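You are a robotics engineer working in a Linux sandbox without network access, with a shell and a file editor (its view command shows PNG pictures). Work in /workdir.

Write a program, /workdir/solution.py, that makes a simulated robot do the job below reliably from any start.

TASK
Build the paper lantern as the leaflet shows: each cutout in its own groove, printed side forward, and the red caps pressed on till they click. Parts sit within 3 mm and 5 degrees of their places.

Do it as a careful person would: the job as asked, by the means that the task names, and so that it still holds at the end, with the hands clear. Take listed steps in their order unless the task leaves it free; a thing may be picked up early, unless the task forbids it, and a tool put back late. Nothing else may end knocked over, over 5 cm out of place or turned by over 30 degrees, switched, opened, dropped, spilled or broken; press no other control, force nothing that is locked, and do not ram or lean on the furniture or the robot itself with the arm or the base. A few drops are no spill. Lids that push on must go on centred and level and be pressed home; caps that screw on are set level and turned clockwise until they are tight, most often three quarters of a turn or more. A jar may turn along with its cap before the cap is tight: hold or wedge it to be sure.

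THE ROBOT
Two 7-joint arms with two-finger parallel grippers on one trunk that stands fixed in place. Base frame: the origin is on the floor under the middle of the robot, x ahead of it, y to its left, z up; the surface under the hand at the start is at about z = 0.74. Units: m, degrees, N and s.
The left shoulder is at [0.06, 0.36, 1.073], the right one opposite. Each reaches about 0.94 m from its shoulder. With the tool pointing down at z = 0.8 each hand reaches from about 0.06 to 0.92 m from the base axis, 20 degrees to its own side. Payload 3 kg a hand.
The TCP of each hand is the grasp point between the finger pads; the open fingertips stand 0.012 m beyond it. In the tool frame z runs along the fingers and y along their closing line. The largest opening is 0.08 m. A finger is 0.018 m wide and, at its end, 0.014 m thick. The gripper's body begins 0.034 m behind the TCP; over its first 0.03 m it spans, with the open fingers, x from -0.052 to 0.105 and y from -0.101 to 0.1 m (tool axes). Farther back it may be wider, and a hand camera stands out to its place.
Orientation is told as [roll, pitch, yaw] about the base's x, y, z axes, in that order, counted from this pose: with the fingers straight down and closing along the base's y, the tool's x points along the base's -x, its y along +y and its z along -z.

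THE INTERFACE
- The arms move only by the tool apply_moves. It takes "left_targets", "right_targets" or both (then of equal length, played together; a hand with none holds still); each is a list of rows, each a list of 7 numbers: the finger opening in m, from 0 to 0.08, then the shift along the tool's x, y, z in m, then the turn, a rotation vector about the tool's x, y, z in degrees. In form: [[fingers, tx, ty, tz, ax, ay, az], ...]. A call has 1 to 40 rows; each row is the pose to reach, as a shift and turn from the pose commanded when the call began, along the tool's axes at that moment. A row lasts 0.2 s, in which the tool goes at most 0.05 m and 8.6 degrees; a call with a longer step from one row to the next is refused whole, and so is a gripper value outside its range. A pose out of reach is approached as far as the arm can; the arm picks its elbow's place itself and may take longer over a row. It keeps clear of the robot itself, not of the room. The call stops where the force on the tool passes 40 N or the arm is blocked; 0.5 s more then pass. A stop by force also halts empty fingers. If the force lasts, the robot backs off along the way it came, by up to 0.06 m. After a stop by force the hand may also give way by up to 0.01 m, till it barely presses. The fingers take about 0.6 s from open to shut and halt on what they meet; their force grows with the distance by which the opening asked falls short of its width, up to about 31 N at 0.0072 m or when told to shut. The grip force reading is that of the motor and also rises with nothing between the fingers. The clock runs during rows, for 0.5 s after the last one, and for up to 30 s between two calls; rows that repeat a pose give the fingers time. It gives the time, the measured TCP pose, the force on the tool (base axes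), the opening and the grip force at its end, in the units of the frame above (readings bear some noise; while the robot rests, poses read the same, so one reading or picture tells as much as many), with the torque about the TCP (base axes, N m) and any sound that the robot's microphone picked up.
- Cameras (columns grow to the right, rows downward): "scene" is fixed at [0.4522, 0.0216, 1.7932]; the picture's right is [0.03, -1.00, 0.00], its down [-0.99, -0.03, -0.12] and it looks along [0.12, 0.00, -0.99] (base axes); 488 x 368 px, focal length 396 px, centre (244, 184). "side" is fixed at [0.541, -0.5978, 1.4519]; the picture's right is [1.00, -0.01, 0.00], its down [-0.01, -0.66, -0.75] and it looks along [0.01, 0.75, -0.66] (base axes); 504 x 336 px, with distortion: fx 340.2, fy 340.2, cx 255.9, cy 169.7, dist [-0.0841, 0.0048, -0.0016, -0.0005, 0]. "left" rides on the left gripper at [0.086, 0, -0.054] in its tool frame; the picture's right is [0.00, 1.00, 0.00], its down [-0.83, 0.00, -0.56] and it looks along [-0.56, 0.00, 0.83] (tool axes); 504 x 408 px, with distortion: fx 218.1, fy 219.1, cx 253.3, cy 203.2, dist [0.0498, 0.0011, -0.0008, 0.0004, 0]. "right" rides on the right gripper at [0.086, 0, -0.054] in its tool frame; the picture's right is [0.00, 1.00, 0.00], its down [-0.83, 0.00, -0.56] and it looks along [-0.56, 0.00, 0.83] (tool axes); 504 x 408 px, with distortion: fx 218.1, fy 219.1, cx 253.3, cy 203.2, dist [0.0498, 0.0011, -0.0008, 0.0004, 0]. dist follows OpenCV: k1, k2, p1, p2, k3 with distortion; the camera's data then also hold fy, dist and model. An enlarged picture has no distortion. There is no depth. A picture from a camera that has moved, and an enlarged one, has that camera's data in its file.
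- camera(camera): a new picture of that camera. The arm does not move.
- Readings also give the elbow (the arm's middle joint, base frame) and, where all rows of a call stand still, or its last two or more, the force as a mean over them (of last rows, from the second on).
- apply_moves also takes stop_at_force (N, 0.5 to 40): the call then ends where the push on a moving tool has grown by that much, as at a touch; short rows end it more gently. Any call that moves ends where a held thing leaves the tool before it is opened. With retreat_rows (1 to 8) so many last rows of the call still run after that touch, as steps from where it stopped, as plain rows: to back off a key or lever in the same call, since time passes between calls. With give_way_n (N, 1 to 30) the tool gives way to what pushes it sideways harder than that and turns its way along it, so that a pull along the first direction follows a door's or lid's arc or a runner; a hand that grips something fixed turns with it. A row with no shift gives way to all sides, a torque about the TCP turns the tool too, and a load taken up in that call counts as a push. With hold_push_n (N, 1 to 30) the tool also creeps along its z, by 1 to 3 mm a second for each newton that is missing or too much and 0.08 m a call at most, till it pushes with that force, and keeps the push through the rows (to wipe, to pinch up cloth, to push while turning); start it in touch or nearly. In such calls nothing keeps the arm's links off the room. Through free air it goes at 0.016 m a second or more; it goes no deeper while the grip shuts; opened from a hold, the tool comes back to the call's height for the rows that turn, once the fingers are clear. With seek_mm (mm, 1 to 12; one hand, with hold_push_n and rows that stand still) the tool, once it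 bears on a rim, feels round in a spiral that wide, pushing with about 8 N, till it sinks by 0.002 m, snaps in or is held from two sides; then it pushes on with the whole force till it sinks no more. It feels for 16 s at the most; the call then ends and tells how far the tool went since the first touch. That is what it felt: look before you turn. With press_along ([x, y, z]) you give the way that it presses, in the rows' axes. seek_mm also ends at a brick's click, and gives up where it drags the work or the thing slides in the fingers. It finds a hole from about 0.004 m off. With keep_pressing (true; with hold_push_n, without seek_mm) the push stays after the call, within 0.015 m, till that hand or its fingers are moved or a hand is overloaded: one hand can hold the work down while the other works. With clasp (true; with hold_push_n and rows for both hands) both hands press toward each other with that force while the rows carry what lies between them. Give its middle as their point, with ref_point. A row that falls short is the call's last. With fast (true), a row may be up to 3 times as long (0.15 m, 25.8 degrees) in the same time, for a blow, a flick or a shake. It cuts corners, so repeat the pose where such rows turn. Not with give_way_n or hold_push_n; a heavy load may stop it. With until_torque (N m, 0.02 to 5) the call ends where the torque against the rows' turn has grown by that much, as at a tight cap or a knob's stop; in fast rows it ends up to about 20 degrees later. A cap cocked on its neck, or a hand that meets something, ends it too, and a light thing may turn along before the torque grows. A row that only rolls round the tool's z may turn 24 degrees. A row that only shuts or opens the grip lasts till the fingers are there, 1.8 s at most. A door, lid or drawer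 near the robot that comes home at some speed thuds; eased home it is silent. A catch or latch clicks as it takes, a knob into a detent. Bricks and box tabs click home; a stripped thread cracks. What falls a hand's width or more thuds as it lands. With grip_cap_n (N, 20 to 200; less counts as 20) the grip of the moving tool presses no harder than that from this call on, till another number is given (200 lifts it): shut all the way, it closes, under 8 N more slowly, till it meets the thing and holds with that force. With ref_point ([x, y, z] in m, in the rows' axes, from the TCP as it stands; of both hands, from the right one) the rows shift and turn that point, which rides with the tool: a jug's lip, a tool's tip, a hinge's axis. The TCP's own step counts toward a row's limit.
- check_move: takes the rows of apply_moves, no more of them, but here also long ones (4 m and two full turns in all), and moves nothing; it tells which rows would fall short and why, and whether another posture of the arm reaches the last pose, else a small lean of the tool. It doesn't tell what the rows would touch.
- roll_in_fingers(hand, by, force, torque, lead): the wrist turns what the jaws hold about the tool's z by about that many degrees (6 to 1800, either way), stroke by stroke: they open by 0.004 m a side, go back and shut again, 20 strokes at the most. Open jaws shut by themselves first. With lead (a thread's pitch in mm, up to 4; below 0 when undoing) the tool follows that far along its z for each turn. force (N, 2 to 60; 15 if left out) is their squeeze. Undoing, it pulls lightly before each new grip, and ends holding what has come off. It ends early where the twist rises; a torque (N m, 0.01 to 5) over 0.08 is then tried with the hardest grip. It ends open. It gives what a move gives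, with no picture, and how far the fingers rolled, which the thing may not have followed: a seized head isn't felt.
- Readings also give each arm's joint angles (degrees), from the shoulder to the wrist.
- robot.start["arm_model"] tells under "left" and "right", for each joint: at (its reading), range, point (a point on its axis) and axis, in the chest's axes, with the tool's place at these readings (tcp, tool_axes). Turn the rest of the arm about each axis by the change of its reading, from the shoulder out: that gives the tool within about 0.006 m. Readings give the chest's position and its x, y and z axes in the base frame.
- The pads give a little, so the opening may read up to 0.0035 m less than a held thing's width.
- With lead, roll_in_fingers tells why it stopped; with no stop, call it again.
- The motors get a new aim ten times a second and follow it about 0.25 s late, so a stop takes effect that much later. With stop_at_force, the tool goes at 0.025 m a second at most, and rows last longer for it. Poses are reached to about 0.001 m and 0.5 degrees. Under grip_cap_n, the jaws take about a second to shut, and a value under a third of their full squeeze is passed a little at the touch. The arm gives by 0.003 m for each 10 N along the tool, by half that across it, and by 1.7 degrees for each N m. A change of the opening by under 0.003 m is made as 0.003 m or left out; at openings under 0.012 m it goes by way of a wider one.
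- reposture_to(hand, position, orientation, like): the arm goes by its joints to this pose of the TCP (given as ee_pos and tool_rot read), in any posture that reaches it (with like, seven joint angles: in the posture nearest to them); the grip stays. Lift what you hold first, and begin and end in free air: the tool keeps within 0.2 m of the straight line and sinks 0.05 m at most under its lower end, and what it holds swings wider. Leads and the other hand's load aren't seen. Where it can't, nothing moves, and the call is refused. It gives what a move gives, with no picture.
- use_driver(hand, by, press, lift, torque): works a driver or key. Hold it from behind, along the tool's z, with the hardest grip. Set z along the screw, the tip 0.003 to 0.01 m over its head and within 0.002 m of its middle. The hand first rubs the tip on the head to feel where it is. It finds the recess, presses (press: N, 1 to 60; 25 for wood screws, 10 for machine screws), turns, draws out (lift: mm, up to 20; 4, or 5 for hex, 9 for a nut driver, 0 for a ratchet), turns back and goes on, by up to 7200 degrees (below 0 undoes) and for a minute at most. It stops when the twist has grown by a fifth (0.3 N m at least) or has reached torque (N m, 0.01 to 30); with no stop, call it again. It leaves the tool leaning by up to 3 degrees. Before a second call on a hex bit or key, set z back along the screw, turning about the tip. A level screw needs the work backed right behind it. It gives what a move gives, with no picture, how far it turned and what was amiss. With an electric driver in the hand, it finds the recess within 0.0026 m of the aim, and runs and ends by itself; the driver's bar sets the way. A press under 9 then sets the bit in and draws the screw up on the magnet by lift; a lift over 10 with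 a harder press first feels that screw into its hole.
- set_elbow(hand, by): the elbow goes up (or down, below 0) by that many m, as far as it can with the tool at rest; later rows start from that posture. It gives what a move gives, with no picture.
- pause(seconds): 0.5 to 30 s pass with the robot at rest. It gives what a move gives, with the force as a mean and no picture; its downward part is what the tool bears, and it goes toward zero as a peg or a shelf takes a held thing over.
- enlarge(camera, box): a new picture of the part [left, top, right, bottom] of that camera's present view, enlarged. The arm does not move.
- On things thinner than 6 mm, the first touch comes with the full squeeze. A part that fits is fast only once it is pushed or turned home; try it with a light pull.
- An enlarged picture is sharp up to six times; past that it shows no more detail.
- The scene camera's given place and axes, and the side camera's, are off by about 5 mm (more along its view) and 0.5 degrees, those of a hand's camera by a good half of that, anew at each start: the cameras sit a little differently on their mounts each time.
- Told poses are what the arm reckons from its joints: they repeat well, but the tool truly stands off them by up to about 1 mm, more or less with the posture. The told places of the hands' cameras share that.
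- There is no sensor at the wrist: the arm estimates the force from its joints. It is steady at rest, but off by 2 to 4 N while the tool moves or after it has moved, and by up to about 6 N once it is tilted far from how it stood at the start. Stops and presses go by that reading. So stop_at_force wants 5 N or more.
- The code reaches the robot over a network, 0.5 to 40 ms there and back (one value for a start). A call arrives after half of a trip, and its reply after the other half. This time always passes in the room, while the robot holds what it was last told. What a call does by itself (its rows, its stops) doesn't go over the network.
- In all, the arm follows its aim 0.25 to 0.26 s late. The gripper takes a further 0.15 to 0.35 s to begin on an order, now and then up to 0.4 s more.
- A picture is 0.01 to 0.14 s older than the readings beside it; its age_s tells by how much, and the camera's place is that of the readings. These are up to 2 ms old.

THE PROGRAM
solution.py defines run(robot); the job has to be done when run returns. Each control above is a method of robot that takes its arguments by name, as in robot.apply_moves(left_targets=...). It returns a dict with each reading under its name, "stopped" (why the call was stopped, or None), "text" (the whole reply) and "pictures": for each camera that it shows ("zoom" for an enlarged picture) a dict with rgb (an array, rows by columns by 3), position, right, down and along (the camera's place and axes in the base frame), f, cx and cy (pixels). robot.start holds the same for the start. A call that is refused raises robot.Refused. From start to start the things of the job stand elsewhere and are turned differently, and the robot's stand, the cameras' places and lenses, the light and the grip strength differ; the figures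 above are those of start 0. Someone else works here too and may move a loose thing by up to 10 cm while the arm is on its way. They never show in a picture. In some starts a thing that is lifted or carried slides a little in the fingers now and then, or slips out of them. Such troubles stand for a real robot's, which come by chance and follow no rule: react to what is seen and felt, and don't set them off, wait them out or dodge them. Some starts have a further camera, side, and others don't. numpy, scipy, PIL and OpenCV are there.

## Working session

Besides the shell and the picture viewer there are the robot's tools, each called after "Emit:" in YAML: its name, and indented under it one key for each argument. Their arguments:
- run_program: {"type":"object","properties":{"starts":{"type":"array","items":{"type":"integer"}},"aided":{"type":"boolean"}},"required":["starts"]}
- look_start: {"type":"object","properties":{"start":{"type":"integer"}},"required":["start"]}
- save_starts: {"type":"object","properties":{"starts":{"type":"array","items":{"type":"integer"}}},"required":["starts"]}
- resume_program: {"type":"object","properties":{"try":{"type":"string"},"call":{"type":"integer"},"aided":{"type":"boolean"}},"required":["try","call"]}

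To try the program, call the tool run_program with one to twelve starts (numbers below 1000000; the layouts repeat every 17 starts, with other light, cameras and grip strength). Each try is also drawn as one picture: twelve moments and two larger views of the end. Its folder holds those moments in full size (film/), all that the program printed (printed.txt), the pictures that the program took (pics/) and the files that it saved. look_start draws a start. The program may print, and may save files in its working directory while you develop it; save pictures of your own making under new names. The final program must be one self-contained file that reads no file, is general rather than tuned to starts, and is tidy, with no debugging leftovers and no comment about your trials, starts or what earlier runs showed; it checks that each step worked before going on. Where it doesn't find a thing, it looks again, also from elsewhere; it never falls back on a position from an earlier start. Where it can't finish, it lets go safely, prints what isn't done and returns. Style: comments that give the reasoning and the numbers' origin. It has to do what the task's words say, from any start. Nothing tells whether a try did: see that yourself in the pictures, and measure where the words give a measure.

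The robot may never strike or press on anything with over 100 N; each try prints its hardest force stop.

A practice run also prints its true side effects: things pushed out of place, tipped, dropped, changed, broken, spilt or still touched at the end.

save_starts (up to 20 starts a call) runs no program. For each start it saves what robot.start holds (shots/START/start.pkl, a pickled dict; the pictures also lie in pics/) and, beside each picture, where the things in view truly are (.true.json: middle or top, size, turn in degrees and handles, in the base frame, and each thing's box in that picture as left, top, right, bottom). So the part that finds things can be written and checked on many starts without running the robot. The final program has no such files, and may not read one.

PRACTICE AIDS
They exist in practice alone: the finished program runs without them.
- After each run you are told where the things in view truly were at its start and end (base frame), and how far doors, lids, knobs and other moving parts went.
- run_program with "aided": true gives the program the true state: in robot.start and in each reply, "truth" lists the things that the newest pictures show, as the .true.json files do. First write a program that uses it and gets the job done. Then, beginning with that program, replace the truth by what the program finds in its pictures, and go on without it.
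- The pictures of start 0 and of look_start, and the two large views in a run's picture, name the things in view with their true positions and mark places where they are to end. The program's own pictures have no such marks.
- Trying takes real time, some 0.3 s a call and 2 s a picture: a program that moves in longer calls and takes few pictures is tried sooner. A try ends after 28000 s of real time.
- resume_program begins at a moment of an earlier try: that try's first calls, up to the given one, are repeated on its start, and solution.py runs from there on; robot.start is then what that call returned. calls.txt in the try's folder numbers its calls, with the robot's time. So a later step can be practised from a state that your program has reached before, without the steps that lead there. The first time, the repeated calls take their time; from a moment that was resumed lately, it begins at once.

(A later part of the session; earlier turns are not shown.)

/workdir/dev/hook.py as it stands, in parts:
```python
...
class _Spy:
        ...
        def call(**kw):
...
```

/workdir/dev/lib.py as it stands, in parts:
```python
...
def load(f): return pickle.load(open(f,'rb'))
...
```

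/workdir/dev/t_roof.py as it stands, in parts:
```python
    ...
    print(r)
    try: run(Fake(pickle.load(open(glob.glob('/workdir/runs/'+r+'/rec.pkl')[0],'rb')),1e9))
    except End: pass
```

```bash
cd /workdir && cat src/58_planner.py && cat src/45_kinds.py
```

```text
# ----------------------------------------------------------------------------------------------
# Choosing the hand and the grip
# ----------------------------------------------------------------------------------------------

# grasp: the tool's pose in the part's axes; width: mm between the pads; odd: the part has to be taken anew.
Plan = collections.namedtuple("Plan", "part hand grasp width odd")
CROWDING = {0: np.inf, 2: 8.0, 4: 4.0, 8: 1.0, 14: 0.0}    # cost of each margin (mm)
APPROACH = (0, 0.02, 0.04)    # the hand comes along its fingers; 40 mm back, they are clear of the part
MEETING = np.array([0.45, 0.0, 1.1])    # where the hands meet: midway between the arms, well above all


def opening_for(part, width):
    """How far the fingers open (m) to take a part where it is so wide (mm). A card's window or a tight spot
    leaves less room than usual."""
    return (width + (part.kind.room if width == part.kind.width else 12 if part.kind is CARDS else 6)) * MM


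def letting_go(kind, held):
    """How far above its seat a part is let go. The fingers don't fit between the cards, so a
    card slides the last bit of its groove, from where the fingertips are 1.5 mm above them."""
    if kind is not CARDS:
        return 0.0
    tips = apply(inverse(held), np.array([[-9, 0, FINGERTIP], [9, 0, FINGERTIP]]) * MM)
    return (CARD_HEIGHT + 1.5) * MM - tips[:, 2].min()


def cheapest(hand, options, room, backs=(0,), limit=np.inf, sequel=None):
    """Of (cost, tool's pose, opening, choice), the best (cost, choice) under the limit, with strain and crowding
    added, and what `sequel(choice, limit)` says the next step would cost."""
    least, best = limit, None
    for cost, T, opening, choice in sorted(options, key=lambda option: option[0]):
        if cost >= least:
            break
        cost += hand.strain(T)
        if cost < least:
            cost += max(CROWDING[room.clearance(hand, backed(T, back), opening)] for back in backs)
        if cost < least and sequel:
            cost += sequel(choice, least - cost)
        if cost < least:
            least, best = cost, choice
    return (np.inf, None) if best is None else (least, best)


class Planner:
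    def __init__(self, bench):
        self.bench = bench

    def best_seat(self, hand, kind, held, seats, room, limit=np.inf):
        options = []
        for seat in seats:
            T = self.bench.frame.T @ seat @ inverse(held)
            cost = hand.strain(shifted(T, UP * (kind.entry + 14) * MM))
            options.append((cost, shifted(T, UP * letting_go(kind, held)), (kind.width + 9) * MM, seat))
        return cheapest(hand, options, room, limit=limit)

    def plan(self, parts, seats):
        """The easiest way to take one of these parts: so that it can go straight to a seat, else at all."""
        plan = self.direct(parts, seats) or self.odd(parts, seats)
        if not plan:
            raise DeadEnd(f"neither hand can get hold of the {parts[0].name}", parts[0])
        return plan

    def direct(self, parts, seats):
        least, best = np.inf, None
        for part in parts:
            kind, room, opening = part.kind, self.bench.room(part), opening_for(part, part.kind.width)
            for (grip, cost), hand in itertools.product(sorted(kind.grips, key=lambda g: g[1]), self.bench.hands):
                cost += gap(hand.T, part.T)[0]
                options = [(c, part.T @ turned @ grip, opening, turned @ grip) for turned, c in kind.turns]
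                taking, grasp = cheapest(hand, options, room, APPROACH, least - cost)
                if grasp is not None:
                    setting, seat = self.best_seat(hand, kind, inverse(grip), seats, room, least - cost - taking)
                    if seat is not None:
                        least, best = cost + taking + setting, Plan(part, hand, grasp, kind.width, False)
        return best

    def odd(self, parts, seats):
        least, best = np.inf, None
        for part, hand in itertools.product(parts, self.bench.hands):
            # The fingers point down or level, and steeply if they can.
            options = [(cost + 3 * (1 + T[2, 2]), T, opening_for(part, width), Plan(part, hand, G, width, True))
                       for G, cost, width in part.odd_grips() if (T := part.T @ G)[2, 2] < 0.1]
            taker = self.bench.other(hand)
            final = part.needs_hand_over(UP @ part.T[:3, :3]) and self.final_grips(taker, part.kind, seats)
            sequel = final and (lambda plan, limit: self.meeting(hand, inverse(plan.grasp), final, 15, limit)[0])
            cost, plan = cheapest(hand, options, self.bench.room(part), APPROACH, least, sequel)
            if plan:
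                least, best = cost, plan
        return best

    def final_grips(self, hand, kind, seats):
        """(Cost, grip) of the grips with which a hand can set a part in, best first."""
        room = self.bench.room()
        grips = [(cost + self.best_seat(hand, kind, inverse(G), seats, room)[0], G) for G, cost in kind.grips]
        return sorted(grips, key=lambda grip: grip[0])

    def meeting(self, giver, held, grips, margin, limit=np.inf):
        """How the other hand can take a part out of this one with one of these grips, keeping so many mm off:
        the cost, the giver's pose and the grip."""
        taker, best = self.bench.other(giver), (limit, None, None)
        for cost, grip in grips:
            beside = held @ grip    # the taker in the giver's axes
            if cost >= best[0] or not 50 < angle_between(beside[:3, 2], UP) < 170:
                continue
            skin = apply(beside, hand_skin(11)[::4])
            apart = min(gripper_shape(16).outside(skin).min(), HAND_REST.outside(skin).min()) / MM
            if apart < margin:
                continue
            # The two tools make a V, each coming from its own side. It may lean toward the robot and be turned.
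            middle, across = unit(UP + beside[:3, 2]), unit(UP - beside[:3, 2])
            axes = np.column_stack([middle, across, np.cross(middle, across)])
            for lean, spin in itertools.product((0, 30, 60), (0, -25, 25, -50, 50)):
                R = turn((0, 90 - lean, 0)) @ turn((spin + 90 + 90 * giver.sign, 0, 0)) @ axes.T
                T = pose(MEETING - R @ beside[:3, 3] / 2, R)
                total = cost + 0.2 * max(0, 30 - apart) + (lean + abs(spin)) / 40
                for hand, V in [(giver, T), (taker, T @ beside), *((taker, V) for V in viewpoints(T, held, grip))]:
                    total += hand.strain(V) / 2 if total < best[0] else 0
                if total < best[0]:
                    best = (total, T, grip)
        return best

    def standing_place(self, hand):
        """The tool's pose that sets its part down on a free spot, as nearly upright as it can; or None."""
        bench, part, room = self.bench, hand.held, self.bench.room()
        radius = np.linalg.norm(part.shape.bounds[0, :2]) + 0.04    # room for open fingers all round
        disc = np.array([(x, y, 0) for x in spread(1, 0.1) for y in spread(1, 0.1) if np.hypot(x, y) <= 1])
        # On the mat or just in front of it: other people's things stand further out.
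        mat = apply(bench.mat.T, MAT.bounds)
        spots = [np.array([x, y, 0]) for x in np.arange(mat[:, 0].min() - 0.1, 0.72, 0.02)
                 for y in np.arange(mat[:, 1].min() + 0.04, mat[:, 1].max() - 0.04, 0.02)]
        spots = [p + UP * room.heights(p[None]) for p in spots if np.ptp(room.heights(p + radius * disc)) == 0]

        def awkwardness(spot):
            """Best in front of the hand, and with nothing high within the 115 mm that a turning hand sweeps."""
            hemmed_in = room.heights(spot + 0.115 * disc).max() > ON_MAT + 0.04
            return np.linalg.norm(spot - (0.52, 0.2 * hand.sign, spot[2])) + 0.2 * hemmed_in

        spots = sorted((p for p in spots if p[2] < ON_MAT + MM), key=awkwardness)
        ways = [(25, hand.T[:3, :3])]    # as it lay
        if abs(part.T[1, 2]) < 0.1:    # held across its axis, it can be turned upright about the closing line
            ways += [(0.3 * abs(tilt), turn(tilt * part.T[1, :3]) @ part.T[:3, :3].T) for tilt in spread(60, 10)]
        options = []
        for (cost, R), yaw in itertools.product(ways, range(0, 360, 20)):
            R = turn((0, 0, yaw)) @ R
            points = apply(pose(rotation=R) @ part.T, part.shape.skin)
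            options += [(cost + i / 5, T := pose(spot - (*points.mean(0)[:2], points[:, 2].min()), R),
                         hand.held_width + 14 * MM, T) for i, spot in enumerate(spots[:30:3])]
        return cheapest(hand, options, room, APPROACH)[1]

    def way_out(self, hand):
        """The direction in which to draw a card that lay anyhow: it may be wedged, or hooked on a pin."""
        room, normal = self.bench.room(), (hand.T @ hand.held.T)[:3, 1]
        points = apply(hand.T, np.vstack([apply(hand.held.T, hand.held.patches()[0]), hand_skin(1)[::8]]))
        ways = [UP, unit(UP - 0.95 * normal * normal[2]), unit(UP + normal * np.sign(normal[2]))]
        return min(ways, key=lambda way: sum(np.sum((p := points + d * way)[:, 2] < room.heights(p) - 2 * MM)
                                             for d in np.arange(0.005, 0.06, 0.005)))


def viewpoints(T, held, grip):
    """From where the taker looks at what the giver (at T) holds: aslant from the side away from it, then straight."""
    grasp = T @ held @ grip
    away = np.sign(grasp[:3, 1] @ T[:3, 2]) or 1
    return [backed(grasp @ pose(rotation=turn((35 * away, 0, 0))), 0.17), backed(grasp, 0.1)]
# ----------------------------------------------------------------------------------------------
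# How each kind of part is held
# ----------------------------------------------------------------------------------------------

def tool_at(x, z, spin, lean):
    """The tool's pose in a part's axes. It leans about its closing line; above 0 lifts the camera."""
    return pose((x * MM, 0, z * MM), turn((0, 0, spin)) @ FINGERS_DOWN @ turn((0, lean, 0)))


def tip_depth(lean):
    """How far (mm) the lowest corner of a fingertip, which is 18 wide, lies under the TCP."""
    return FINGERTIP * np.cos(np.radians(lean)) + 9 * abs(np.sin(np.radians(lean)))


def spins(step):
    return [(upright(0, 0, 0, a), 0.0) for a in range(0, 360, step)]


@dataclasses.dataclass(eq=False)
class Kind:
    shape: Shape
    width: float        # mm between the pads
    room: float         # mm more than that are opened to take it
    grips: list         # (tool's pose in the part's axes, cost)
    turns: list         # (pose, cost): how else the part may be thought to stand when it is taken
    entry: float        # mm above its seat at which it meets the frame
    slack: tuple        # how far a close look may correct its pose (see Body)


def clear_of_card(G):
    """Whether palm and camera keep off a card that is held with the tool at this pose in its axes."""
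    skin = apply(inverse(G), CARD.skin)
    return HAND_REST.outside(skin).min() > 5 * MM and gripper_shape(0).solids[0].outside(skin).min() > 3 * MM


def card_grips():
    """By the top bar, the fingertips 22 mm under the edge: the pads then have 9 of the bar's 14 mm, and the
    card can slide a good way before it is lost. The camera lies in the card's plane and sees its lower corner
    only from beyond its end, so the hand goes toward one end."""
    grips = []
    for side, offset, lean in itertools.product((0, 180), (15, 25, 35, 45, 55, 0, -15, -30, -45), spread(24, 8)):
        G = upright(0, 0, 0, side) @ tool_at(-offset, CARD_HEIGHT - 22 + tip_depth(lean), 0, lean)
        blind = abs((G @ MOUNT)[0, 3]) < (CARD_HALF + 15) * MM
        if clear_of_card(G):
            grips.append((G, 0.08 * abs(offset - 15) + 0.15 * abs(lean) + 12 * blind))
    return grips


# A card can rock by 2.5 degrees in its stand's slot. Taking it rocked gains 5 mm of reach a degree.
ROCKED = [(pose(rotation=turn((a, 0, 0))), 0.8 * abs(a)) for a in (0, -1.2, 1.2, -2.4, 2.4)]
CARDS = Kind(CARD, 2.06, 20, card_grips(), ROCKED, WALL_TOP - FLOOR, (2, 2, 1, 1.5, 0.5, 1))
# The fingertips stay 2.5 mm above a ring's rim, 2 mm above the roof's plate, 2.5 mm above a cap's foot.
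# Beside the mat's edge a tealight or cap may have to be taken higher up, which holds it less well.
TEALIGHTS = Kind(TEALIGHT, 36.9, 14, [(tool_at(0, z + tip_depth(a), 0, a), 0.1 * abs(a) + cost)
                                      for a in spread(32, 8) for z, cost in ((8.5, 0), (12, 4))],
                 spins(10), RING_TOP - FLOOR, (2, 2, 2, 5, 5, 0.01))
ROOFS = Kind(ROOF, 26, 16, [(tool_at(0, 9 + tip_depth(a), spin, a), 0.2 * abs(a) + 3 * abs(np.cos(np.radians(spin))))
                            for a in spread(16, 8) for spin in range(0, 180, 15)],
             spins(180), PIN_TOP - WALL_TOP, (2, 2, 2, 2, 2, 2))
CAPS = Kind(CAP, 18, 12, [(tool_at(0, z + tip_depth(a), 0, a), 0.3 * abs(a) + cost)
                          for a in spread(24, 6) for z, cost in ((2.5, 0), (9.5, 6))],
            spins(10), PIN_TOP - WALL_TOP - ROOF_PLATE, (2, 2, 1, 1, 1, 0.01))


def odd_card_grips(name):
    """For a card that lies anyhow: by its faces anywhere round its rim, or across a bar with one finger
    in its window. A bar is taken with the fingertips flush with its far face, as it may lie on something."""
    rim = [((x, 0, z), (0, 0, inward)) for x in spread(60, 20) for z, inward in ((0, 1), (CARD_HEIGHT, -1))]
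    rim += [((s * CARD_HALF, 0, z), (-s, 0, 0)) for z in np.arange(15, 91, 12.5) for s in (-1, 1)]
    grips = []
    for (edge, inward), s in itertools.product(np.array(rim), (-1, 1)):
        normal = np.array([0, s, 0])
        toward = pose(edge * MM, np.column_stack([np.cross(normal, inward), normal, inward]))
        for lean in spread(45, 15):
            G = toward @ pose((0, 0, (15 - tip_depth(lean)) * MM), turn((0, lean, 0)))
            grips.append((G, 0.03 * abs(lean), CARDS.width))
        depths = [in_window(name, *(edge + d * inward)[::2]) for d in range(40)]
        bar = next((d for d in range(26) if depths[d] >= 0), None)
        if bar and depths[bar + 13] > 11:    # the finger, opened by 6, fits into the window
            for closing, lean in itertools.product((inward, -inward), spread(45, 15)):
                axes = np.column_stack([np.cross(closing, normal), closing, normal])
                G = pose((edge + bar / 2 * inward - tip_depth(lean) * normal) * MM, axes @ turn((0, lean, 0)))
                grips.append((G, 2 + 0.2 * abs(lean), bar))
    return [grip for grip in grips if clear_of_card(grip[0])]


def odd_roof_grips(knob_up):
    """By the knob, or else from beneath across the middle bar, leaving the knob free for the other hand."""
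    if knob_up:
        return [(spin @ G, cost, ROOFS.width) for G, cost in ROOFS.grips for spin, _ in ROOFS.turns]
    under = [pose((0, y * MM, ROOF_PLATE * MM), turn((180, 0, 0))) for y in (-33, 33)]
    return [(T @ tool_at(0, tip_depth(lean), spin, lean), 0.05 * abs(lean), 29.8)
            for T in under for spin in (90, 270) for lean in spread(30, 10)]


def odd_round_grips(kind):
    """Across a tealight or cap from any side. To stand it up again, the hand can lean by 50 degrees with
    the camera up or by 25 with it down; what lean is left over costs."""
    return [(tool_at(0, 10, spin, lean) @ pose((x * MM, 0, -back * MM)),
             0.02 * abs(lean) + 0.2 * max(0, lean - 50, -lean - 25) + 0.3 * abs(x) + 0.2 * back, kind.width)
            for spin in range(0, 360, 10) for lean in range(-105, 121, 15) for x in (-6, 0, 6) for back in (0, 4, 8)]


def pinches(part):
    """From above at any turn, lean, height and offset, only to fetch a tealight or cap out of a tight spot.
    The pads have to meet it at two places that face each other, and not just with their rims."""
    points = np.vstack([apply(part.T, solid.skin(MM)) for solid in part.shape.solids])
    under = np.r_[apply(part.T, (0, 0, 10 * MM))[:2], points[:, 2].min()]
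    heights, grips = np.arange(1.5, np.ptp(points[:, 2]) / MM - 5, 3), []
    for yaw, lean, aside, height in itertools.product(range(0, 360, 15), range(-30, 61, 10), spread(8, 4), heights):
        T = upright(*under, yaw) @ tool_at(aside, height + tip_depth(lean), 0, lean)
        x, y, z = (apply(inverse(T), points) / MM).T
        swept, on_pads = (np.abs(x) < 10) & (z < FINGERTIP + 1), (np.abs(x) < 7) & (z > -3) & (z < FINGERTIP - 2)
        if not on_pads.any() or (width := np.ptp(y[on_pads])) < max(8, np.ptp(y[swept]) - 0.6):
            continue
        low, high = y[on_pads].min(), y[on_pads].max()
        one, other = (np.c_[x, z][on_pads & (np.abs(y - face) < 0.3)] for face in (low, high))
        if np.linalg.norm(one[:, None] - other, axis=2).min() < width / 4:    # well within the angle of friction
            # Taken aslant or by a thin tip, where it is wider than usual, it may shoot out of the fingers.
            cost = 15 + 0.1 * abs(lean) + 0.3 * (abs(aside) + height) + 3 * max(0, width - part.kind.width)
            grips.append((inverse(part.T) @ T @ pose((0, (low + high) / 2 * MM, 0)), cost, width))
    return grips


class Part(Body):
    """A thing to be built in. `seat` is its pose in the frame's axes once it is; `slot` is a card's pose
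    in the axes of its `stand` till it is taken; `rested_at` is where it was taken from."""

    def __init__(self, kind, T, name):
        super().__init__(kind.shape, T, kind.slack, name=name)
        self.kind, self.seat, self.stand, self.slot = kind, None, None, None
        self.rested_at, self.catches = T, 0
        self.shown = self.clicked = self.odd_grip = False

    def odd_grips(self):
        """(Tool's pose, cost, width in mm) of grips that won't do for setting it in, but for getting hold of it."""
        if self.kind is ROOFS:
            return odd_roof_grips(knob_up=self.T[2, 2] > 0)
        if self.kind is CARDS:
            return odd_card_grips(self.name)
        return odd_round_grips(self.kind) + pinches(self)

    def needs_hand_over(self, toward_hand):
        """Whether setting it down won't put an odd grip from this side (its own axes) right."""
        return self.kind is CARDS or self.kind is ROOFS and toward_hand[2] < 0

    def look_alikes(self, T):
        """The poses that its colour can't tell from this one: a roof's other side up, a round part turned anyhow."""
        if self.kind is CARDS:
            return [T]
        if self.kind is ROOFS:
            return [T, T @ pose((0, 0, ROOF_PLATE * MM), turn((180, 0, 0)))]
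        middle = self.patches()[0].mean(0)
        angles = [(0, 0), (180, 0), *itertools.product((45, 90, 135), range(0, 360, 45))]
        return pose(apply(T, middle) - middle) @ turns_about(Rotation.from_euler("xz", angles, degrees=True), middle)

    def like_last(self, T):
        """The diffuser is the same however it is flipped, the roof when turned round: the way nearest its last."""
        axes = {"diffuser": np.eye(3), "roof": [UP]}.get(self.name, [])
        flips = turns_about(Rotation.from_rotvec(np.pi * np.vstack([np.zeros(3), *axes])), self.shape.bounds.mean(0))
        return min(T @ flips, key=lambda flipped: gap(flipped, self.T)[1])

    def patches(self):
        """Points spread evenly over its surface, and their normals."""
        if self.shape is CARD:
            cells = itertools.product(spread(72.7, 4.55), (-1, 1), np.arange(2.3, CARD_HEIGHT, 4.52))
            points = np.array([(x, y, z) for x, y, z in cells if in_window(self.name, x, z) < 0])
            return points * MM, points * (0, 1, 0)
        spacing = np.ptp(self.shape.bounds, axis=0).max() / 16
        points = evenly(np.vstack([s.skin(spacing / 3) for s in self.shape.solids]), spacing)
        outside, step = self.shape.outside, 0.2 * MM
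        slopes = np.stack([outside(points + d) - outside(points - d) for d in step * np.eye(3)], 1) / (2 * step)
        bare = np.linalg.norm(slopes, axis=1) > 0.6    # not where two of its solids meet
        return points[bare], unit(slopes[bare])
```

```bash
cd /workdir && cat dev/sumry.py | head -40; awk '$1>=361 && $1<=420' runs/042_start0/log.txt | grep -v "^ *[0-9]* *[0-9.]* *fit" | cut -c1-190 | head -50
```

```text
"""sumry.py RUNPREFIX [-v]: events of each try"""
import sys,glob,re
for d in sorted(glob.glob('/workdir/runs/'+sys.argv[1]+'*')):
    print('==',d.split('/')[-1]); last=None; fits=[]
    for l in open(d+'/log.txt'):
        l=l.rstrip(); m=re.search(r'fit (\[.*?\]) (\S+) (\d\.\d\d)/(\d+) ',l)
        if m and fits and fits[0][1]==m[1] and m[2]==fits[0][2]: fits.append((int(m[4])*(float(m[3])-.55),m[1],m[2],l)); continue
        if len(fits)>1 and fits[0][1].count(',')>=1 and '-v' in sys.argv and float(l.split()[1])>100:
            b=max(fits)[3]; print(re.sub(r'moved \S.*? at','at',b)[:150])
        fits=[(int(m[4])*(float(m[3])-.55),m[1],m[2],l)] if m else []
        if l[10:]==last or 'slipped' in l and 'TROUBLE' in l and last and 'truth' in last: continue
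        if any(k in l for k in ('TROUBLE','DROPPED','INSTALLED','GAVE UP',' truth ','odd True','show_card','end cpu','Error','standing_place','hand_over')) or ' hunt ' in l and '-v' in sys.argv: print(l[:170].replace('battery ','')); last=l[10:]
        elif 'heard' in l and 'snap' not in l or 'out of reach' in l: print(l[:10],l[l.index('->'):][:150])
        elif m and m[2] in('frame',) and float(m[3])<.65 and float(l.split()[1])>100: print(l[:150])
361 636.1     apply r 1 [0.0 0.0 0.0 0.0]  -> [665.9 24.0 1006.2] F [0.2 -1.3 -1.2] w 0.0 g 21 
361 636.1 DROPPED village row 2
362 636.1    truth [('village cutout', [0.691, -0.055, 0.837], -90.0, 44)]
362 636.1 TROUBLE the village slipped out of the fingers
362 636.1 find_again village 
363 637.4     apply r 2 [0.0 0.0 0.3 -37.7]  -> [665.8 23.8 1044.0] F [-0.4 -2.3 -0.5] w 0.0 g 21 
364 639.9     apply r 10 [0.0 32.0 80.4 -24.2]  -> [585.9 -8.7 1069.1] F [-0.8 -1.3 -0.9] w 0.0 g 21 
366 643.1     apply r 13 [0.0 -76.8 91.8 0.3]  -> [606.1 109.6 1068.9] F [0.1 -2.3 -1.4] w 0.0 g 21 
368 647.8     apply r 20 [0.0 -163.5 -59.7 0.9]  -> [665.9 -53.6 1068.4] F [-1.5 -0.9 0.0] w 0.0 g 21 
369 647.8   hunt [365, 367, 369] village [693 -54 837]44 [718 -62 748]119 [610 122 811]12 cpu 4.5
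370 655.0     apply r 10 [0.0 27.6 21.7 20.4]  -> [643.6 -81.3 1047.9] F [-0.8 -1.2 0.0] w 0.0 g 21 
372 658.3     apply r 13 [0.0 -45.9 54.0 0.1]  -> [656.4 -11.6 1047.6] F [0.1 -2.0 -0.8] w 0.0 g 21 
374 662.5     apply r 18 [0.0 -82.6 -47.4 -0.1]  -> [672.9 -105.2 1047.6] F [0.4 -0.8 -2.7] w 0.0 g 21 
375 662.5   hunt [371, 373, 375] village [693 -54 838]43 [741 -49 764]74 [689 1 746]30 cpu 4.4
375 662.5 plan village right grasp [15.0 -2.0 94.0] lean 1 width 2.06 odd False tool tilt 44 cpu 0.2
375 662.5 take 
376 669.1     apply r 4 [22.1 3.7 -7.3 26.5]  -> [679.2 -111.8 1021.2] F [-0.8 -2.0 0.0] w 22.0 g 0 
377 670.4     apply r 4 [22.1 11.4 -7.8 23.9]  -> [684.8 -116.6 995.2] F [-1.5 -1.0 -1.0] w 22.0 g 0 
378 671.8     apply r 4 [22.1 14.1 -5.0 14.7]  -> [688.1 -122.0 974.5] F [-0.4 -1.1 -0.5] w 22.0 g 0 
379 672.5     apply r 1 [22.1 -0.2 -0.1 0.0]  -> [688.3 -122.0 974.3] F [0.5 -0.5 -2.1] w 22.0 g 0 
380 676.4     apply r 5 [22.1 60.8 0.9 64.0] {'stop_at_force': 8.0} -> [688.6 -121.9 900.0] F [-0.2 -2.0 1.3] w 22.0 g 0 stopped in row 3 (right hand): touch
380 676.4 TROUBLE something is in the way above the village
380 676.4 find_again village 
381 677.6     apply r 3 [22.1 -51.5 -0.9 -54.1]  -> [687.6 -121.7 974.7] F [-0.1 -1.6 -2.7] w 22.0 g 0 
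382 678.9     apply r 4 [22.1 -24.6 12.7 1.4]  -> [675.6 -102.8 990.3] F [0.5 -2.7 -3.2] w 22.0 g 0 
383 680.2     apply r 4 [22.1 -18.7 20.6 -1.9]  -> [662.7 -84.0 1006.1] F [-0.1 -1.2 -1.6] w 22.0 g 0 
384 681.6     apply r 4 [22.1 -10.3 25.5 -4.7]  -> [649.1 -64.7 1022.0] F [-1.9 -3.9 -1.4] w 22.0 g 0 
385 682.9     apply r 4 [22.1 -0.9 26.5 -7.8]  -> [636.5 -46.3 1037.3] F [-1.5 -1.5 -1.1] w 22.0 g 0 
386 684.3     apply r 4 [22.1 8.6 24.4 -10.6]  -> [623.7 -26.5 1053.6] F [-0.3 -3.0 -1.1] w 22.0 g 0 
387 685.6     apply r 4 [22.1 15.9 18.1 -13.3]  -> [611.2 -8.0 1069.3] F [-0.9 -1.9 -2.8] w 22.0 g 0 
388 686.6     apply r 2 [22.1 0.0 -0.0 0.1]  -> [611.3 -8.2 1069.1] F [-1.0 -1.6 0.2] w 22.0 g 0 
390 688.2     apply r 5 [22.1 -6.2 31.4 -0.2]  -> [632.3 16.4 1068.5] F [-1.4 -2.9 -1.2] w 22.0 g 0 
392 692.4     apply r 18 [22.1 -139.0 -79.8 0.6]  -> [659.8 -141.1 1069.0] F [-1.4 -1.8 -1.3] w 22.0 g 0 
393 692.4   hunt [389, 391, 393] village [693 -55 837]43 [748 -61 775]96 [751 -120 843]64 cpu 3.7
394 698.3     apply r 8 [22.1 -51.1 35.3 21.0]  -> [644.8 -81.3 1047.7] F [-0.9 -2.1 -0.9] w 22.0 g 0 
396 701.5     apply r 13 [22.1 -45.1 53.8 -0.2]  -> [656.3 -12.3 1048.3] F [-0.5 -1.8 -1.3] w 22.0 g 0 
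398 705.8     apply r 18 [22.1 -82.4 -47.1 0.0]  -> [673.4 -105.3 1047.6] F [-1.2 -0.8 -0.9] w 22.0 g 0 
399 705.8   hunt [395, 397, 399] village [693 -54 838]44 [746 -49 755]75 [757 -107 832]71 cpu 4.5
399 705.8 plan village right grasp [15.0 -2.0 94.0] lean 1 width 2.06 odd False tool tilt 44 cpu 0.2
399 705.8 take 
400 712.4     apply r 4 [22.1 3.7 -7.2 26.5]  -> [678.9 -111.2 1021.8] F [-0.7 -1.0 0.1] w 22.0 g 0 
401 713.7     apply r 4 [22.1 11.5 -7.9 24.1]  -> [683.8 -117.6 994.8] F [-0.9 -0.9 -0.9] w 22.0 g 0 
402 715.0     apply r 4 [22.1 13.7 -5.4 14.7]  -> [688.9 -122.0 974.7] F [-0.1 -2.5 -0.9] w 22.0 g 0 
403 715.7     apply r 1 [22.1 -0.2 0.1 0.0]  -> [688.0 -121.9 974.7] F [-0.2 -0.8 -1.1] w 22.0 g 0 
404 719.7     apply r 5 [22.1 60.9 1.6 64.2] {'stop_at_force': 8.0} -> [689.1 -122.0 900.1] F [0.3 -1.5 0.2] w 22.0 g 0 stopped in row 3 (right hand): touch
404 719.7 TROUBLE something is in the way above the village
404 719.7 find_again village 
405 720.9     apply r 3 [22.1 -51.5 -1.3 -54.1]  -> [688.0 -121.3 974.4] F [-0.4 -1.0 -2.2] w 22.0 g 0 
406 722.3     apply r 4 [22.1 -24.7 12.7 1.4]  -> [676.0 -102.9 990.2] F [0.5 -1.8 -2.5] w 22.0 g 0 
407 723.6     apply r 4 [22.1 -18.7 20.7 -1.6]  -> [662.5 -83.9 1005.9] F [0.5 -4.0 -1.1] w 22.0 g 0 
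```

```bash
cd /workdir && cat dev/hook.py | head -120; cat dev/keep.py
```

```text
# ---- development only: log, record and draw ----
import pickle as _pk, time as _tm, os as _os, traceback as _tb, sys as _sys
_LOG = open(_os.environ.get('HOOKLOG', 'log.txt'), 'w'); _REC = []; _VIEWS = []; _ST = {'t': 0.0, 'n': 0, 'truth': {}}
def _log(*a): print(f"{_ST['n']:3d} {_ST['t']:5.1f}", *a, file=_LOG, flush=True)
def _v(x, n=1): return '[' + ' '.join(f'{v:.{n}f}' for v in np.ravel(x)) + ']'
def _p6(T): return _v(T[:3, 3] * 1000) + _v(rotvec(T))
class _Spy:
    def __init__(s, robot): s.r = robot; s.start = robot.start; s.Refused = robot.Refused; _REC.append(('start', None, s.pack(robot.start)))
    def pack(s, o):
        o = dict(o)
        if 'pictures' in o: o['pictures'] = {k: {**p, 'rgb': cv2.imencode('.png', np.ascontiguousarray(p['rgb']))[1]} for k, p in o['pictures'].items()}
        return o
    def __getattr__(s, name):
        def call(**kw):
            o = getattr(s.r, name)(**kw); _ST['n'] += 1; _ST['t'] = o.get('time_s', _ST['t'])
            if not _os.environ.get('HOOKLOG'): _REC.append((name, kw, s.pack(o)))
            if name not in ('enlarge', 'camera'):
                side = 'left' if 'left_targets' in kw or kw.get('hand') == 'left' else 'right'
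                extra = {k: v for k, v in kw.items() if 'targets' not in k}
                words = [l for l in o['text'].splitlines() if not l.startswith(('left_', 'right_', 'chest', 'time_s')) and 'joints allow' not in l]
                rows = kw.get(side + '_targets', [[0] * 7])
                _log('   ', name[:5], side[0], len(rows), _v(np.array(rows[-1][:4]) * 1000), extra or '', '->', _v(np.array(o[side + '_ee_pos']) * 1000), 'F', _v(o[side + '_force']), 'w %.1f g %.0f' % (o[side + '_width'] * 1000, o[side + '_grasp_force']), ' | '.join(words).split(';')[0].replace('the force on the tool changed by as much as was asked', 'touch')[:200])
            return o
        return call
_View_init = View.__init__
def _vi(self, *a, **k):
    _View_init(self, *a, **k); self.number = _ST['n']
View.__init__ = _vi
_fit = fit
def fit(views, bodies, others=(), reaches=(4, 2, 1, 0.5), also_free=()):
    before = [b.T for b in bodies]
    O = _fit(views, bodies, others, reaches, also_free)
    for b, T in zip(bodies, before):
        _log('  fit', [v.number for v in views], b.name, '%.2f/%d' % (b.support, b.seen), 'moved', _p6(inverse(T) @ b.T), 'at', _v(b.T[:3, 3] * 1000), '%.1f tilt %.1f' % (heading(b.T), angle_between(b.T[:3, 2], -UP if b.hand else UP)))
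    if _os.environ.get('HOOKDRAW'):
        for v in views:
            im = getattr(v, 'drawn', {}); v.drawn = im
            for b in bodies: im[b.name] = [(o.in_picture()[0], (np.abs(o.residuals()[0]) < 2.5 * o.residuals()[1]) & (o.quality > .15)) for o in O if o.view is v and o.body is b]
            pic = cv2.resize(np.ascontiguousarray(v.rgb), None, fx=2, fy=2, interpolation=cv2.INTER_CUBIC)
            for lst in im.values():
                for px, ok in lst:
                    for p, k in zip(px, ok): cv2.circle(pic, tuple(int(c) for c in ((p + .5) * 2 - .5) * 16), 20, (0, 255, 0) if k else (255, 0, 255), -1, cv2.LINE_AA, 4)
            cv2.imwrite('%s/%03d.jpg' % (_os.environ['HOOKDRAW'], v.number), pic[..., ::-1])
    return O
def _wrap(cls, name, show=None):
    f = getattr(cls, name)
    def g(self, *a, **k):
        if not show: _log(name, *[getattr(x, 'name', getattr(x, 'side', x if isinstance(x, str) else '')) for x in a])
        t = _tm.process_time(); r = f(self, *a, **k)
        if show: _log(name, show(self, r, *a), 'cpu %.1f' % (_tm.process_time() - t))
        return r
    setattr(cls, name, g)
_wrap(Planner, 'plan', lambda s, p, *a: f"{p.part.name} {p.hand.side} grasp {_v(p.grasp[:3, 3] * 1000)} lean {angle_between(p.grasp[:3, 2], -UP):.0f} width {p.width} odd {p.odd} tool tilt {angle_between((p.part.T @ p.grasp)[:3, 2], -UP):.0f}")
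_wrap(Planner, 'way_out', lambda s, r, *a: _v(r, 2))
_wrap(Planner, 'standing_place', lambda s, r, h: r is not None and f"{_p6(r)} tool tilt {angle_between(r[:3, 2], -UP):.0f} part tilt {angle_between((r @ h.held.T)[:3, 2], UP):.0f}")
_hunt = hunt
def hunt(views, part, *a):
    t = _tm.process_time(); r = _hunt(views, part, *a)
    _log('  hunt', [v.number for v in views], part.name, *[_v(apply(T, part.shape.bounds).mean(0) * 1000, 0) + '%.0f' % angle_between(T[:3, 2], UP) for T in r], 'cpu %.1f' % (_tm.process_time() - t))
    return r
_wrap(Finder, 'calibrate', lambda s, r: ' '.join(_p6(inverse(MOUNT) @ h.mount.T) + _v(h.base[:3, 3] * 1000) for h in s.bench.hands))
for _c, _n in ((Builder, 'take'), (Builder, 'set_in'), (Builder, 'show_card'), (Builder, 'press'), (Finder, 'survey'), (Finder, 'examine'), (Builder, 'find_again'), (Builder, 'hand_over'), (Builder, 'set_down'), (Builder, 'close_on')):
    _wrap(_c, _n)
_Trouble_init = Trouble.__init__
def _ti(self, *a):
    _log('TROUBLE', a[0]); _Trouble_init(self, *a)
Trouble.__init__ = _ti
_run = run
def run(robot):
    try:
        _run(_Spy(robot))
    except BaseException:
        _log(_tb.format_exc()); raise
    finally:
        _log('end cpu %.0f' % _tm.process_time())
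        if not _os.environ.get('HOOKLOG'): _pk.dump(_REC, open('rec.pkl', 'wb'))
_play = Hand.play
def _pl(self, poses, **o):
    r = _play(self, poses, **o)
    b = _ST.get('b')
    if self.held and b and _ST.get('seat') is not None:
        A = inverse(b.frame.T @ _ST['seat']) @ self.reading() @ self.held.T; A = pose(rotation=_ST['seat'][:3, :3]) @ A @ pose(rotation=_ST['seat'][:3, :3].T)
        if np.linalg.norm(A[:2, 3]) < .01: _log('      off seat', _p6(A))
    return r
Hand.play = _pl
_above = Builder.above
def _ab(self, hand, seat, *a):
    _ST['b'], _ST['seat'] = self.bench, seat; return _above(self, hand, seat, *a)
Builder.above = _ab
_wrap(Builder, 'seated', lambda s, r, p, seat: f"{p.name} {r}")
# ---- development only: keep the arguments of every hunt, with the true pose, for offline work ----
def _light(b):
    sh = next((k for k in ('CARD', 'TEALIGHT', 'CAP', 'ROOF', 'FRAME', 'MAT') if globals()[k] is b.shape), None)
    sh = sh or next(('STANDS[%d]' % n for n in STANDS if STANDS[n] is b.shape), None) or [(s.loops / MM, s.drawn) for s in b.shape.solids]
    return dict(shape=sh, T=b.T, name=b.name, colour=b.colour, hand=bool(b.hand))
_KEPT = []
_hunt2 = hunt
def hunt(views, part, bodies, *a):
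    truth = [t for t in _ST.get('alltruth', []) if part.name in t['name']]
    _KEPT.append(dict(n=_ST['n'], part=_light(part), bodies=[_light(b) for b in bodies], args=a, truth=truth, views=[
        dict(png=cv2.imencode('.png', np.ascontiguousarray(v.rgb))[1], f=v.f, centre=v.centre, carrier=v.carrier.T, mount=v.mount.T,
             blockers=[_light(b) for b in v.blockers], number=v.number) for v in views]))
    _pk.dump(_KEPT, open(_os.environ.get('HUNTS', 'hunts.pkl'), 'wb'))
    return _hunt2(views, part, bodies, *a)
```

```bash
cd /workdir && cat > dev/show.py <<'E'
"""show.py RUN call...: pictures of those calls side by side in v/a.jpg"""
import sys,cv2,numpy as np,pickle
rec=pickle.load(open('/workdir/runs/'+sys.argv[1]+'/rec.pkl','rb'))
ims=[]
for i in map(int,sys.argv[2:]):
    for k,p in rec[i][2].get('pictures',{}).items():
        im=cv2.imdecode(p['rgb'],1)[...,::-1]; im=cv2.resize(im,(560,453)); cv2.putText(im,str(i)+k,(5,20),0,.6,(0,255,255),2); ims.append(im)
while len(ims)%3 and len(ims)>3: ims.append(0*ims[0])
cv2.imwrite('/workdir/v/a.jpg',np.vstack([np.hstack(ims[i:i+3]) for i in range(0,len(ims),3)]))
E
python dev/show.py 042_start0 371 373 375; cat src/40_arm.py | sed -n 1,261p; sed -n 104,133p src/20_parts.py
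```

```text
# ----------------------------------------------------------------------------------------------
# One arm: reach, moves, grip and camera
# ----------------------------------------------------------------------------------------------

# From robot.start["arm_model"]: shoulder to elbow, elbow to wrist, and the wrist's place,
# which is so far behind the TCP and so far off the tool's axis.
UPPER_ARM, FOREARM, WRIST_BEHIND, WRIST_ASIDE = 0.3266, 0.3928, 0.207, 0.088
FOLDED = 0.212    # from shoulder to wrist with the elbow at the end of its range
FOREARM_KINK = 12.1    # degrees between the forearm's roll axis and the line from elbow to wrist
WIDE_OPEN = 0.08


class Trouble(Exception):
    """A step didn't work and may be tried again. `lost` is the body that has to be found anew, if any."""

    def __init__(self, message, lost=None):
        super().__init__(message)
        self.lost = lost


class DeadEnd(Trouble):
    """Trying again helps only if a fresh look shows things to be otherwise."""


class Hand:
    def __init__(self, robot, side):
        self.robot, self.side = robot, side
        self.sign = 1 if side == "left" else -1
        model, self.lens = robot.start["arm_model"][side], robot.start["pictures"][side]
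        self.shoulder = np.add(model["point"][0], robot.start["chest position"])
        self.roll_range = model["range"][6]
        self.mount = Body(None, MOUNT, (3, 3, 3, 0.4, 0.4, 0.4))    # the camera's stated error
        self.base = np.eye(4)    # brings this arm's told poses into line with the other's
        self.reply = robot.start
        self.opening = min(self.width, WIDE_OPEN)
        self.held, self.held_width, self.clicks = None, 0.0, 0
        self.offset = np.eye(4)    # from the readings to the poses that the pictures tell
        self.T = self.reading()
        self.sync(View(self.lens, self.mount))

    @property
    def width(self):
        return self.reply[self.side + "_width"]

    @property
    def wound_up(self):
        """Straight moves let the first and third joints creep against each other, till the elbow sticks out."""
        first, _, third = self.reply[self.side + "_joint angles"][:3]
        return max(abs(first), abs(third)) > 85

    def reading(self):
        R = Rotation.from_euler("xyz", self.reply[self.side + "_tool_rot"], degrees=True).as_matrix()
        return pose(self.reply[self.side + "_ee_pos"] + self.offset[:3, 3], R @ FINGERS_DOWN @ self.offset[:3, :3])

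    def sync(self, view):
        """Things are measured from the poses that the pictures tell, so bring the readings into line with those."""
        seen = view.carrier.T
        self.T = pose(self.T[:3, 3] + seen[:3, 3] - self.reading()[:3, 3], seen[:3, :3])
        self.offset = np.eye(4)
        told = self.reading()
        self.offset = pose(seen[:3, 3] - told[:3, 3], told[:3, :3].T @ seen[:3, :3])

    def spare_reach(self, T):
        """By how much (m) the arm could stretch further at this pose."""
        local = T[:3, :3].T @ (T[:3, 3] - self.shoulder) - (0, 0, WRIST_BEHIND)
        return UPPER_ARM + FOREARM - np.hypot(np.hypot(*local[:2]) - WRIST_ASIDE, local[2])

    def posture(self, T):
        """With the elbow up: the wrist's place, its bend, how far that is turned away from downward,
        and its roll from the middle of its range (degrees)."""
        z = T[:3, 2]
        flange = T[:3, 3] - WRIST_BEHIND * z
        forearm = flange - self.shoulder
        for _ in range(4):
            aside = unit(forearm - z * (forearm @ z))
            wrist = flange - WRIST_ASIDE * aside
            line = wrist - self.shoulder
            span = np.linalg.norm(line)
            cosine = (span ** 2 + FOREARM ** 2 - UPPER_ARM ** 2) / (2 * span * FOREARM)
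            dip = np.arccos(np.clip(cosine, -1, 1)) + np.radians(FOREARM_KINK)
            line /= span
            forearm = np.cos(dip) * line - np.sin(dip) * unit(UP - line * line[2])
        roll = self.sign * np.degrees(np.arctan2(-aside @ T[:3, 1], -aside @ T[:3, 0]))
        swivel = angle_between(np.cross(forearm, z), np.cross(UP, line))
        return wrist, angle_between(forearm, z), swivel, wrap(roll - np.mean(self.roll_range))

    def strain(self, T):
        """A cost that grows as the arm nears full stretch, the end of a joint or a straight wrist."""
        spare = self.spare_reach(T) / MM
        if spare < 1.5:
            return np.inf
        wrist, bend, swivel, rolled = self.posture(T)
        roll = np.ptp(self.roll_range) / 2 - abs(rolled)
        if roll < 4 or not 12 < bend < 165 or swivel > 125 or np.linalg.norm(wrist - self.shoulder) < FOLDED + 0.03:
            return np.inf
        near_ends = max(0, 30 - roll) + max(0, 30 - bend) + max(0, swivel - 90)
        return 0.2 * max(0, 20 - spare) + 0.1 * near_ends + (165 - roll) / 200

    def within_reach(self, T, spare=1 * MM):
        """The pose, drawn in level toward the shoulder if the arm is too short for it."""
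        for _ in range(4):
            lack = spare - self.spare_reach(T)
            if lack > 0:
                T = shifted(T, lack * unit((self.shoulder - T[:3, 3]) * (1, 1, 0)))
        return T

    def twist(self, T):
        """The tool's turn about its own axis, counted so that it never wraps within the wrist's range."""
        level = swing(T[:3, 2], -UP) @ T[:3, :3] @ FINGERS_DOWN
        toward = T[:3, 3] - self.shoulder
        roll = np.mean(self.roll_range) + (self.posture(T)[3] if angle_between(T[:3, 2], -UP) > 30 else 0)
        about = np.degrees(np.arctan2(toward[1], toward[0])) + self.sign * roll
        return about + wrap(heading(level) - about)

    def line(self, A, B, step=0.04):
        """Poses from A (left out) to B: a straight line, turning the way that the wrist can."""
        (ta, tb), za = (self.twist(A), self.twist(B)), A[:3, 2]
        if gap(A, B)[1] < 20:
            tb = ta + wrap(tb - ta)
        lean = rotvec(swing(za, B[:3, 2]))
        count = int(max(gap(A, B)[0] / step, (abs(tb - ta) + 1.5 * np.linalg.norm(lean)) / 8)) + 1
        return [pose(A[:3, 3] + t * (B[:3, 3] - A[:3, 3]),
                     swing(-UP, turn(t * lean) @ za) @ turn((0, 0, ta + t * (tb - ta))) @ FINGERS_DOWN)
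                for t in np.arange(1, count + 1) / count]

    def play(self, poses, **options):
        """One call of apply_moves. False if it was stopped or fell short."""
        back = inverse(self.T)
        rows = [[float(v) for v in (self.opening, *(back @ T)[:3, 3], *rotvec(back @ T))] for T in poses]
        try:
            self.reply = self.robot.apply_moves(**{self.side + "_targets": rows}, **options)
        except self.robot.Refused as refusal:
            raise Trouble(f"a move was refused ({refusal})")
        arrived = not self.reply["stopped"] and "out of reach" not in self.reply["text"]
        self.clicks += any(sound in str(self.reply.get("heard")) for sound in ("snap", "click"))
        # Each call misses its aim by a fresh 0.3 mm or so, while the next one's rows count from the aim.
        # So after a short move the aim is the better guess of where they start, after a long one the reading.
        miss = poses[-1][:3, 3] - self.reading()[:3, 3]
        trust = max(0.0, 0.75 - gap(self.T, poses[-1])[0] / 0.2) * (arrived and np.linalg.norm(miss) < 2 * MM)
        self.T = shifted(self.reading(), trust * miss)
        self.check_load()
        return arrived

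    def reposture(self, T, like):
        """Go to the pose by the joints, into the posture nearest to these angles. False if the arm can't."""
        orientation = Rotation.from_matrix(T[:3, :3] @ FINGERS_DOWN).as_euler("xyz", degrees=True)
        try:
            self.reply = self.robot.reposture_to(hand=self.side, position=T[:3, 3].tolist(),
                                                 orientation=orientation.tolist(), like=[float(a) for a in like])
        except self.robot.Refused:
            return False
        self.T = self.reading()
        self.check_load()
        return not self.reply["stopped"]

    def check_load(self):
        if self.held and (self.width < self.held_width / 2 - 1 * MM or "left the tool" in self.reply["text"]):
            part = self.forget_load()
            raise Trouble(f"the {part.name} slipped out of the fingers", part)

    def forget_load(self):
        part, self.held = self.held, None
        part.T, part.hand = self.T @ part.T, None
        return part

    def move(self, *goals, step=0.04, rest=0, **options):
        """Go straight from goal to goal and rest at the last for so many rows. False if it didn't get there."""
        way = [T for A, B in zip((self.T, *goals), goals) for T in self.line(A, B, step)]
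        poses = [self.within_reach(T) for T in way + way[-1:] * rest]
        if max(gap(self.T, T)[1] for T in goals) < 20 and len(poses) <= 40:
            return self.play(poses, **options)
        # 20 rows turn by 160 degrees at most. A tilted tool swings the elbow out fast, so it turns in short pieces.
        size = 4 if max(angle_between(T[:3, 2], -UP) for T in poses) > 30 else 20
        for i in range(0, len(poses), size):
            arrived = self.play(poses[i:i + size], **options)
            self.tuck_elbow()
            if not arrived:
                return False
        return True

    def tuck_elbow(self):
        """Bring the elbow back to the top if it has swung outward, where a wall may stand."""
        if self.sign * (self.reply[self.side + "_elbow"][1] - self.shoulder[1]) > 0.08:
            with contextlib.suppress(self.robot.Refused):
                self.reply = self.robot.set_elbow(hand=self.side, by=0.3)
                self.T = self.reading()
                self.check_load()

    def set_opening(self, opening, **options):
        self.opening = opening
        self.play([self.T], **options)

    def bodies(self):
        """The hand as the other one has to see it."""
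        return [Body(gripper_shape(round(self.width / 2 / MM)), self.reading()), Body(HAND_REST, self.reading())]

    def look(self, points=None, margin=12):
        """A picture from where the hand is, enlarged to just hold these points (base frame)."""
        lens = self.lens
        size = np.array(lens["rgb"].shape[1::-1], float)
        low, high = np.zeros(2), size
        if points is not None:
            local = apply(inverse(self.T @ self.mount.T), points)
            flat = np.clip(local[:, :2] / np.maximum(local[:, 2:], 0.01), -1.3, 1.3)
            flat *= 1 + lens.get("dist", [0])[0] * np.sum(flat ** 2, 1, keepdims=True)
            pixels = np.clip(flat * lens["f"] + (lens["cx"], lens["cy"]), 0, size)
            # Past six times, enlarging adds no detail.
            part = size * np.clip(np.max((np.ptp(pixels, axis=0) + 2 * margin) / size), 1 / 6, 1)
            low = np.clip((pixels.min(0) + pixels.max(0) - part) / 2, 0, size - part)
            high = low + part
        reply = self.robot.enlarge(camera=self.side, box=[int(round(v)) for v in (*low, *high)])
        gripper = Body(gripper_shape(round(self.width / 2 / MM * 4) / 4), np.eye(4), hand=self)
        view = View(reply["pictures"]["zoom"], self.mount, [gripper] + [self.held] * bool(self.held))
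        view.carrier.T = self.base @ view.carrier.T
        self.sync(view)
        return view


class Room:
    """A map of how high things stand. Nothing on the table overhangs, so where a hand is clear of
    this map, so is its way straight up."""

    CELL, CORNER, CELLS = 2 * MM, np.array([0.0, -0.8]), (650, 850)
    MARGINS = (2, 4, 8, 14)    # mm

    def __init__(self, bodies, table):
        heights = np.full(self.CELLS, table, np.float32)
        pieces = [apply(body.T, solid.corners) for body in bodies for solid in body.shape.solids]
        for corners in sorted(pieces, key=lambda c: c[:, 2].max()):
            cells = np.round((corners[:, 1::-1] - self.CORNER[::-1]) / self.CELL * 16).astype(np.int32)
            cv2.fillConvexPoly(heights, cv2.convexHull(cells), float(corners[:, 2].max()), shift=4)
        self.grown = [cv2.dilate(heights, cv2.getStructuringElement(cv2.MORPH_ELLIPSE, (m + 1, m + 1)))
                      for m in self.MARGINS]

    def heights(self, points, grown=0):
        cells = np.clip(np.round((points[:, :2] - self.CORNER) / self.CELL).astype(int), 0, np.array(self.CELLS) - 1)
        return self.grown[grown][cells[:, 0], cells[:, 1]]

    def margin(self, points, loose):
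        """The widest of the margins (mm) that the points keep. Those not `loose` (fingertips)
        are meant to come close to what is under them."""
        kept = 0
        for i, margin in enumerate(self.MARGINS):
            if np.any(points[:, 2] - np.where(loose, margin, 0.5) * MM < self.heights(points, i)):
                break
            kept = margin
        return kept

    def clearance(self, hand, T, opening):
        """The margin that a hand, with its wrist, keeps at a pose."""
        own = hand_skin(round(opening / 2 / MM))
        points = np.vstack([apply(T, own), hand.posture(T)[0] + WRIST_BALL])
        return self.margin(points, np.r_[own[:, 2] < 0, np.ones(len(WRIST_BALL), bool)])


WRIST_BALL = lathe([(25, -68), (55, -45), (72, 0)], sides=16).skin(8 * MM)


@functools.lru_cache(maxsize=None)
def hand_skin(half):
    return np.vstack([gripper_shape(half).skin, HAND_REST.skin])
                   Solid([across(10.5, 10.5, 26.5, -23), across(10.5, 10.5, 26.5, -34)], False)]
    return Shape(solids)


def slab(profile, half):
    """A solid with this profile of (x, z), so far to either side along y."""
    return Solid([[(x, y, z) for x, z in profile] for y in (-half, half)])


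# The rest of the hand: the box at its back, the camera with its stalk, and the wrist's last links with their handle.
HAND_REST = Shape([box(-54, -28, -17, 17, -83, -43), slab([(73, -65), (97, -47), (113, -68), (90, -87)], 15),
                   slab([(20, -86), (78, -64), (82, -78), (24, -100)], 6),
                   lathe([(50, -280), (50, -90)], sides=12), box(-27, 27, -95, 95, -160, -126)])


def finger_back(side):
    """The edges of the back of the finger on this side (1 or -1 along y), when it holds a card."""
    marks = [((-5, 15, FINGERTIP), (5, 15, FINGERTIP)), ((-7, 15, -5.3), (7, 15, -5.3))]
    for s in (-1, 1):
        marks += [((s * 9, 15, -4), (s * 9, 15, 8)), ((s * 9.1, 17, -6.5), (s * 10.1, 24, -18))]
    return Shape(lines=np.array(marks) * (1, side, 1))


def finger_marks(half):
    """Clean edges of the pads and fingers, which show where the camera truly sits on the hand."""
    marks = [((8.9, 9.09, -3), (8.9, 9.09, 8)), ((8.9, 13.99, -3), (8.9, 13.99, 8)),
             ((7.5, 3, 10.82), (7.5, 11, 10.82)), ((-8.9, 2.5, -5.23), (-8.9, 6, -5.23)),
             ((-7, 7.81, -5.36), (7, 7.81, -5.36)), ((8.9, 2.5, -5.36), (8.9, 6, -5.36)),
             ((9, 16.14, -7), (10, 22.45, -18))]
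    return Shape(lines=np.vstack([(np.array(marks) + (0, half, 0)) * (1, s, 1) for s in (-1, 1)]))
```

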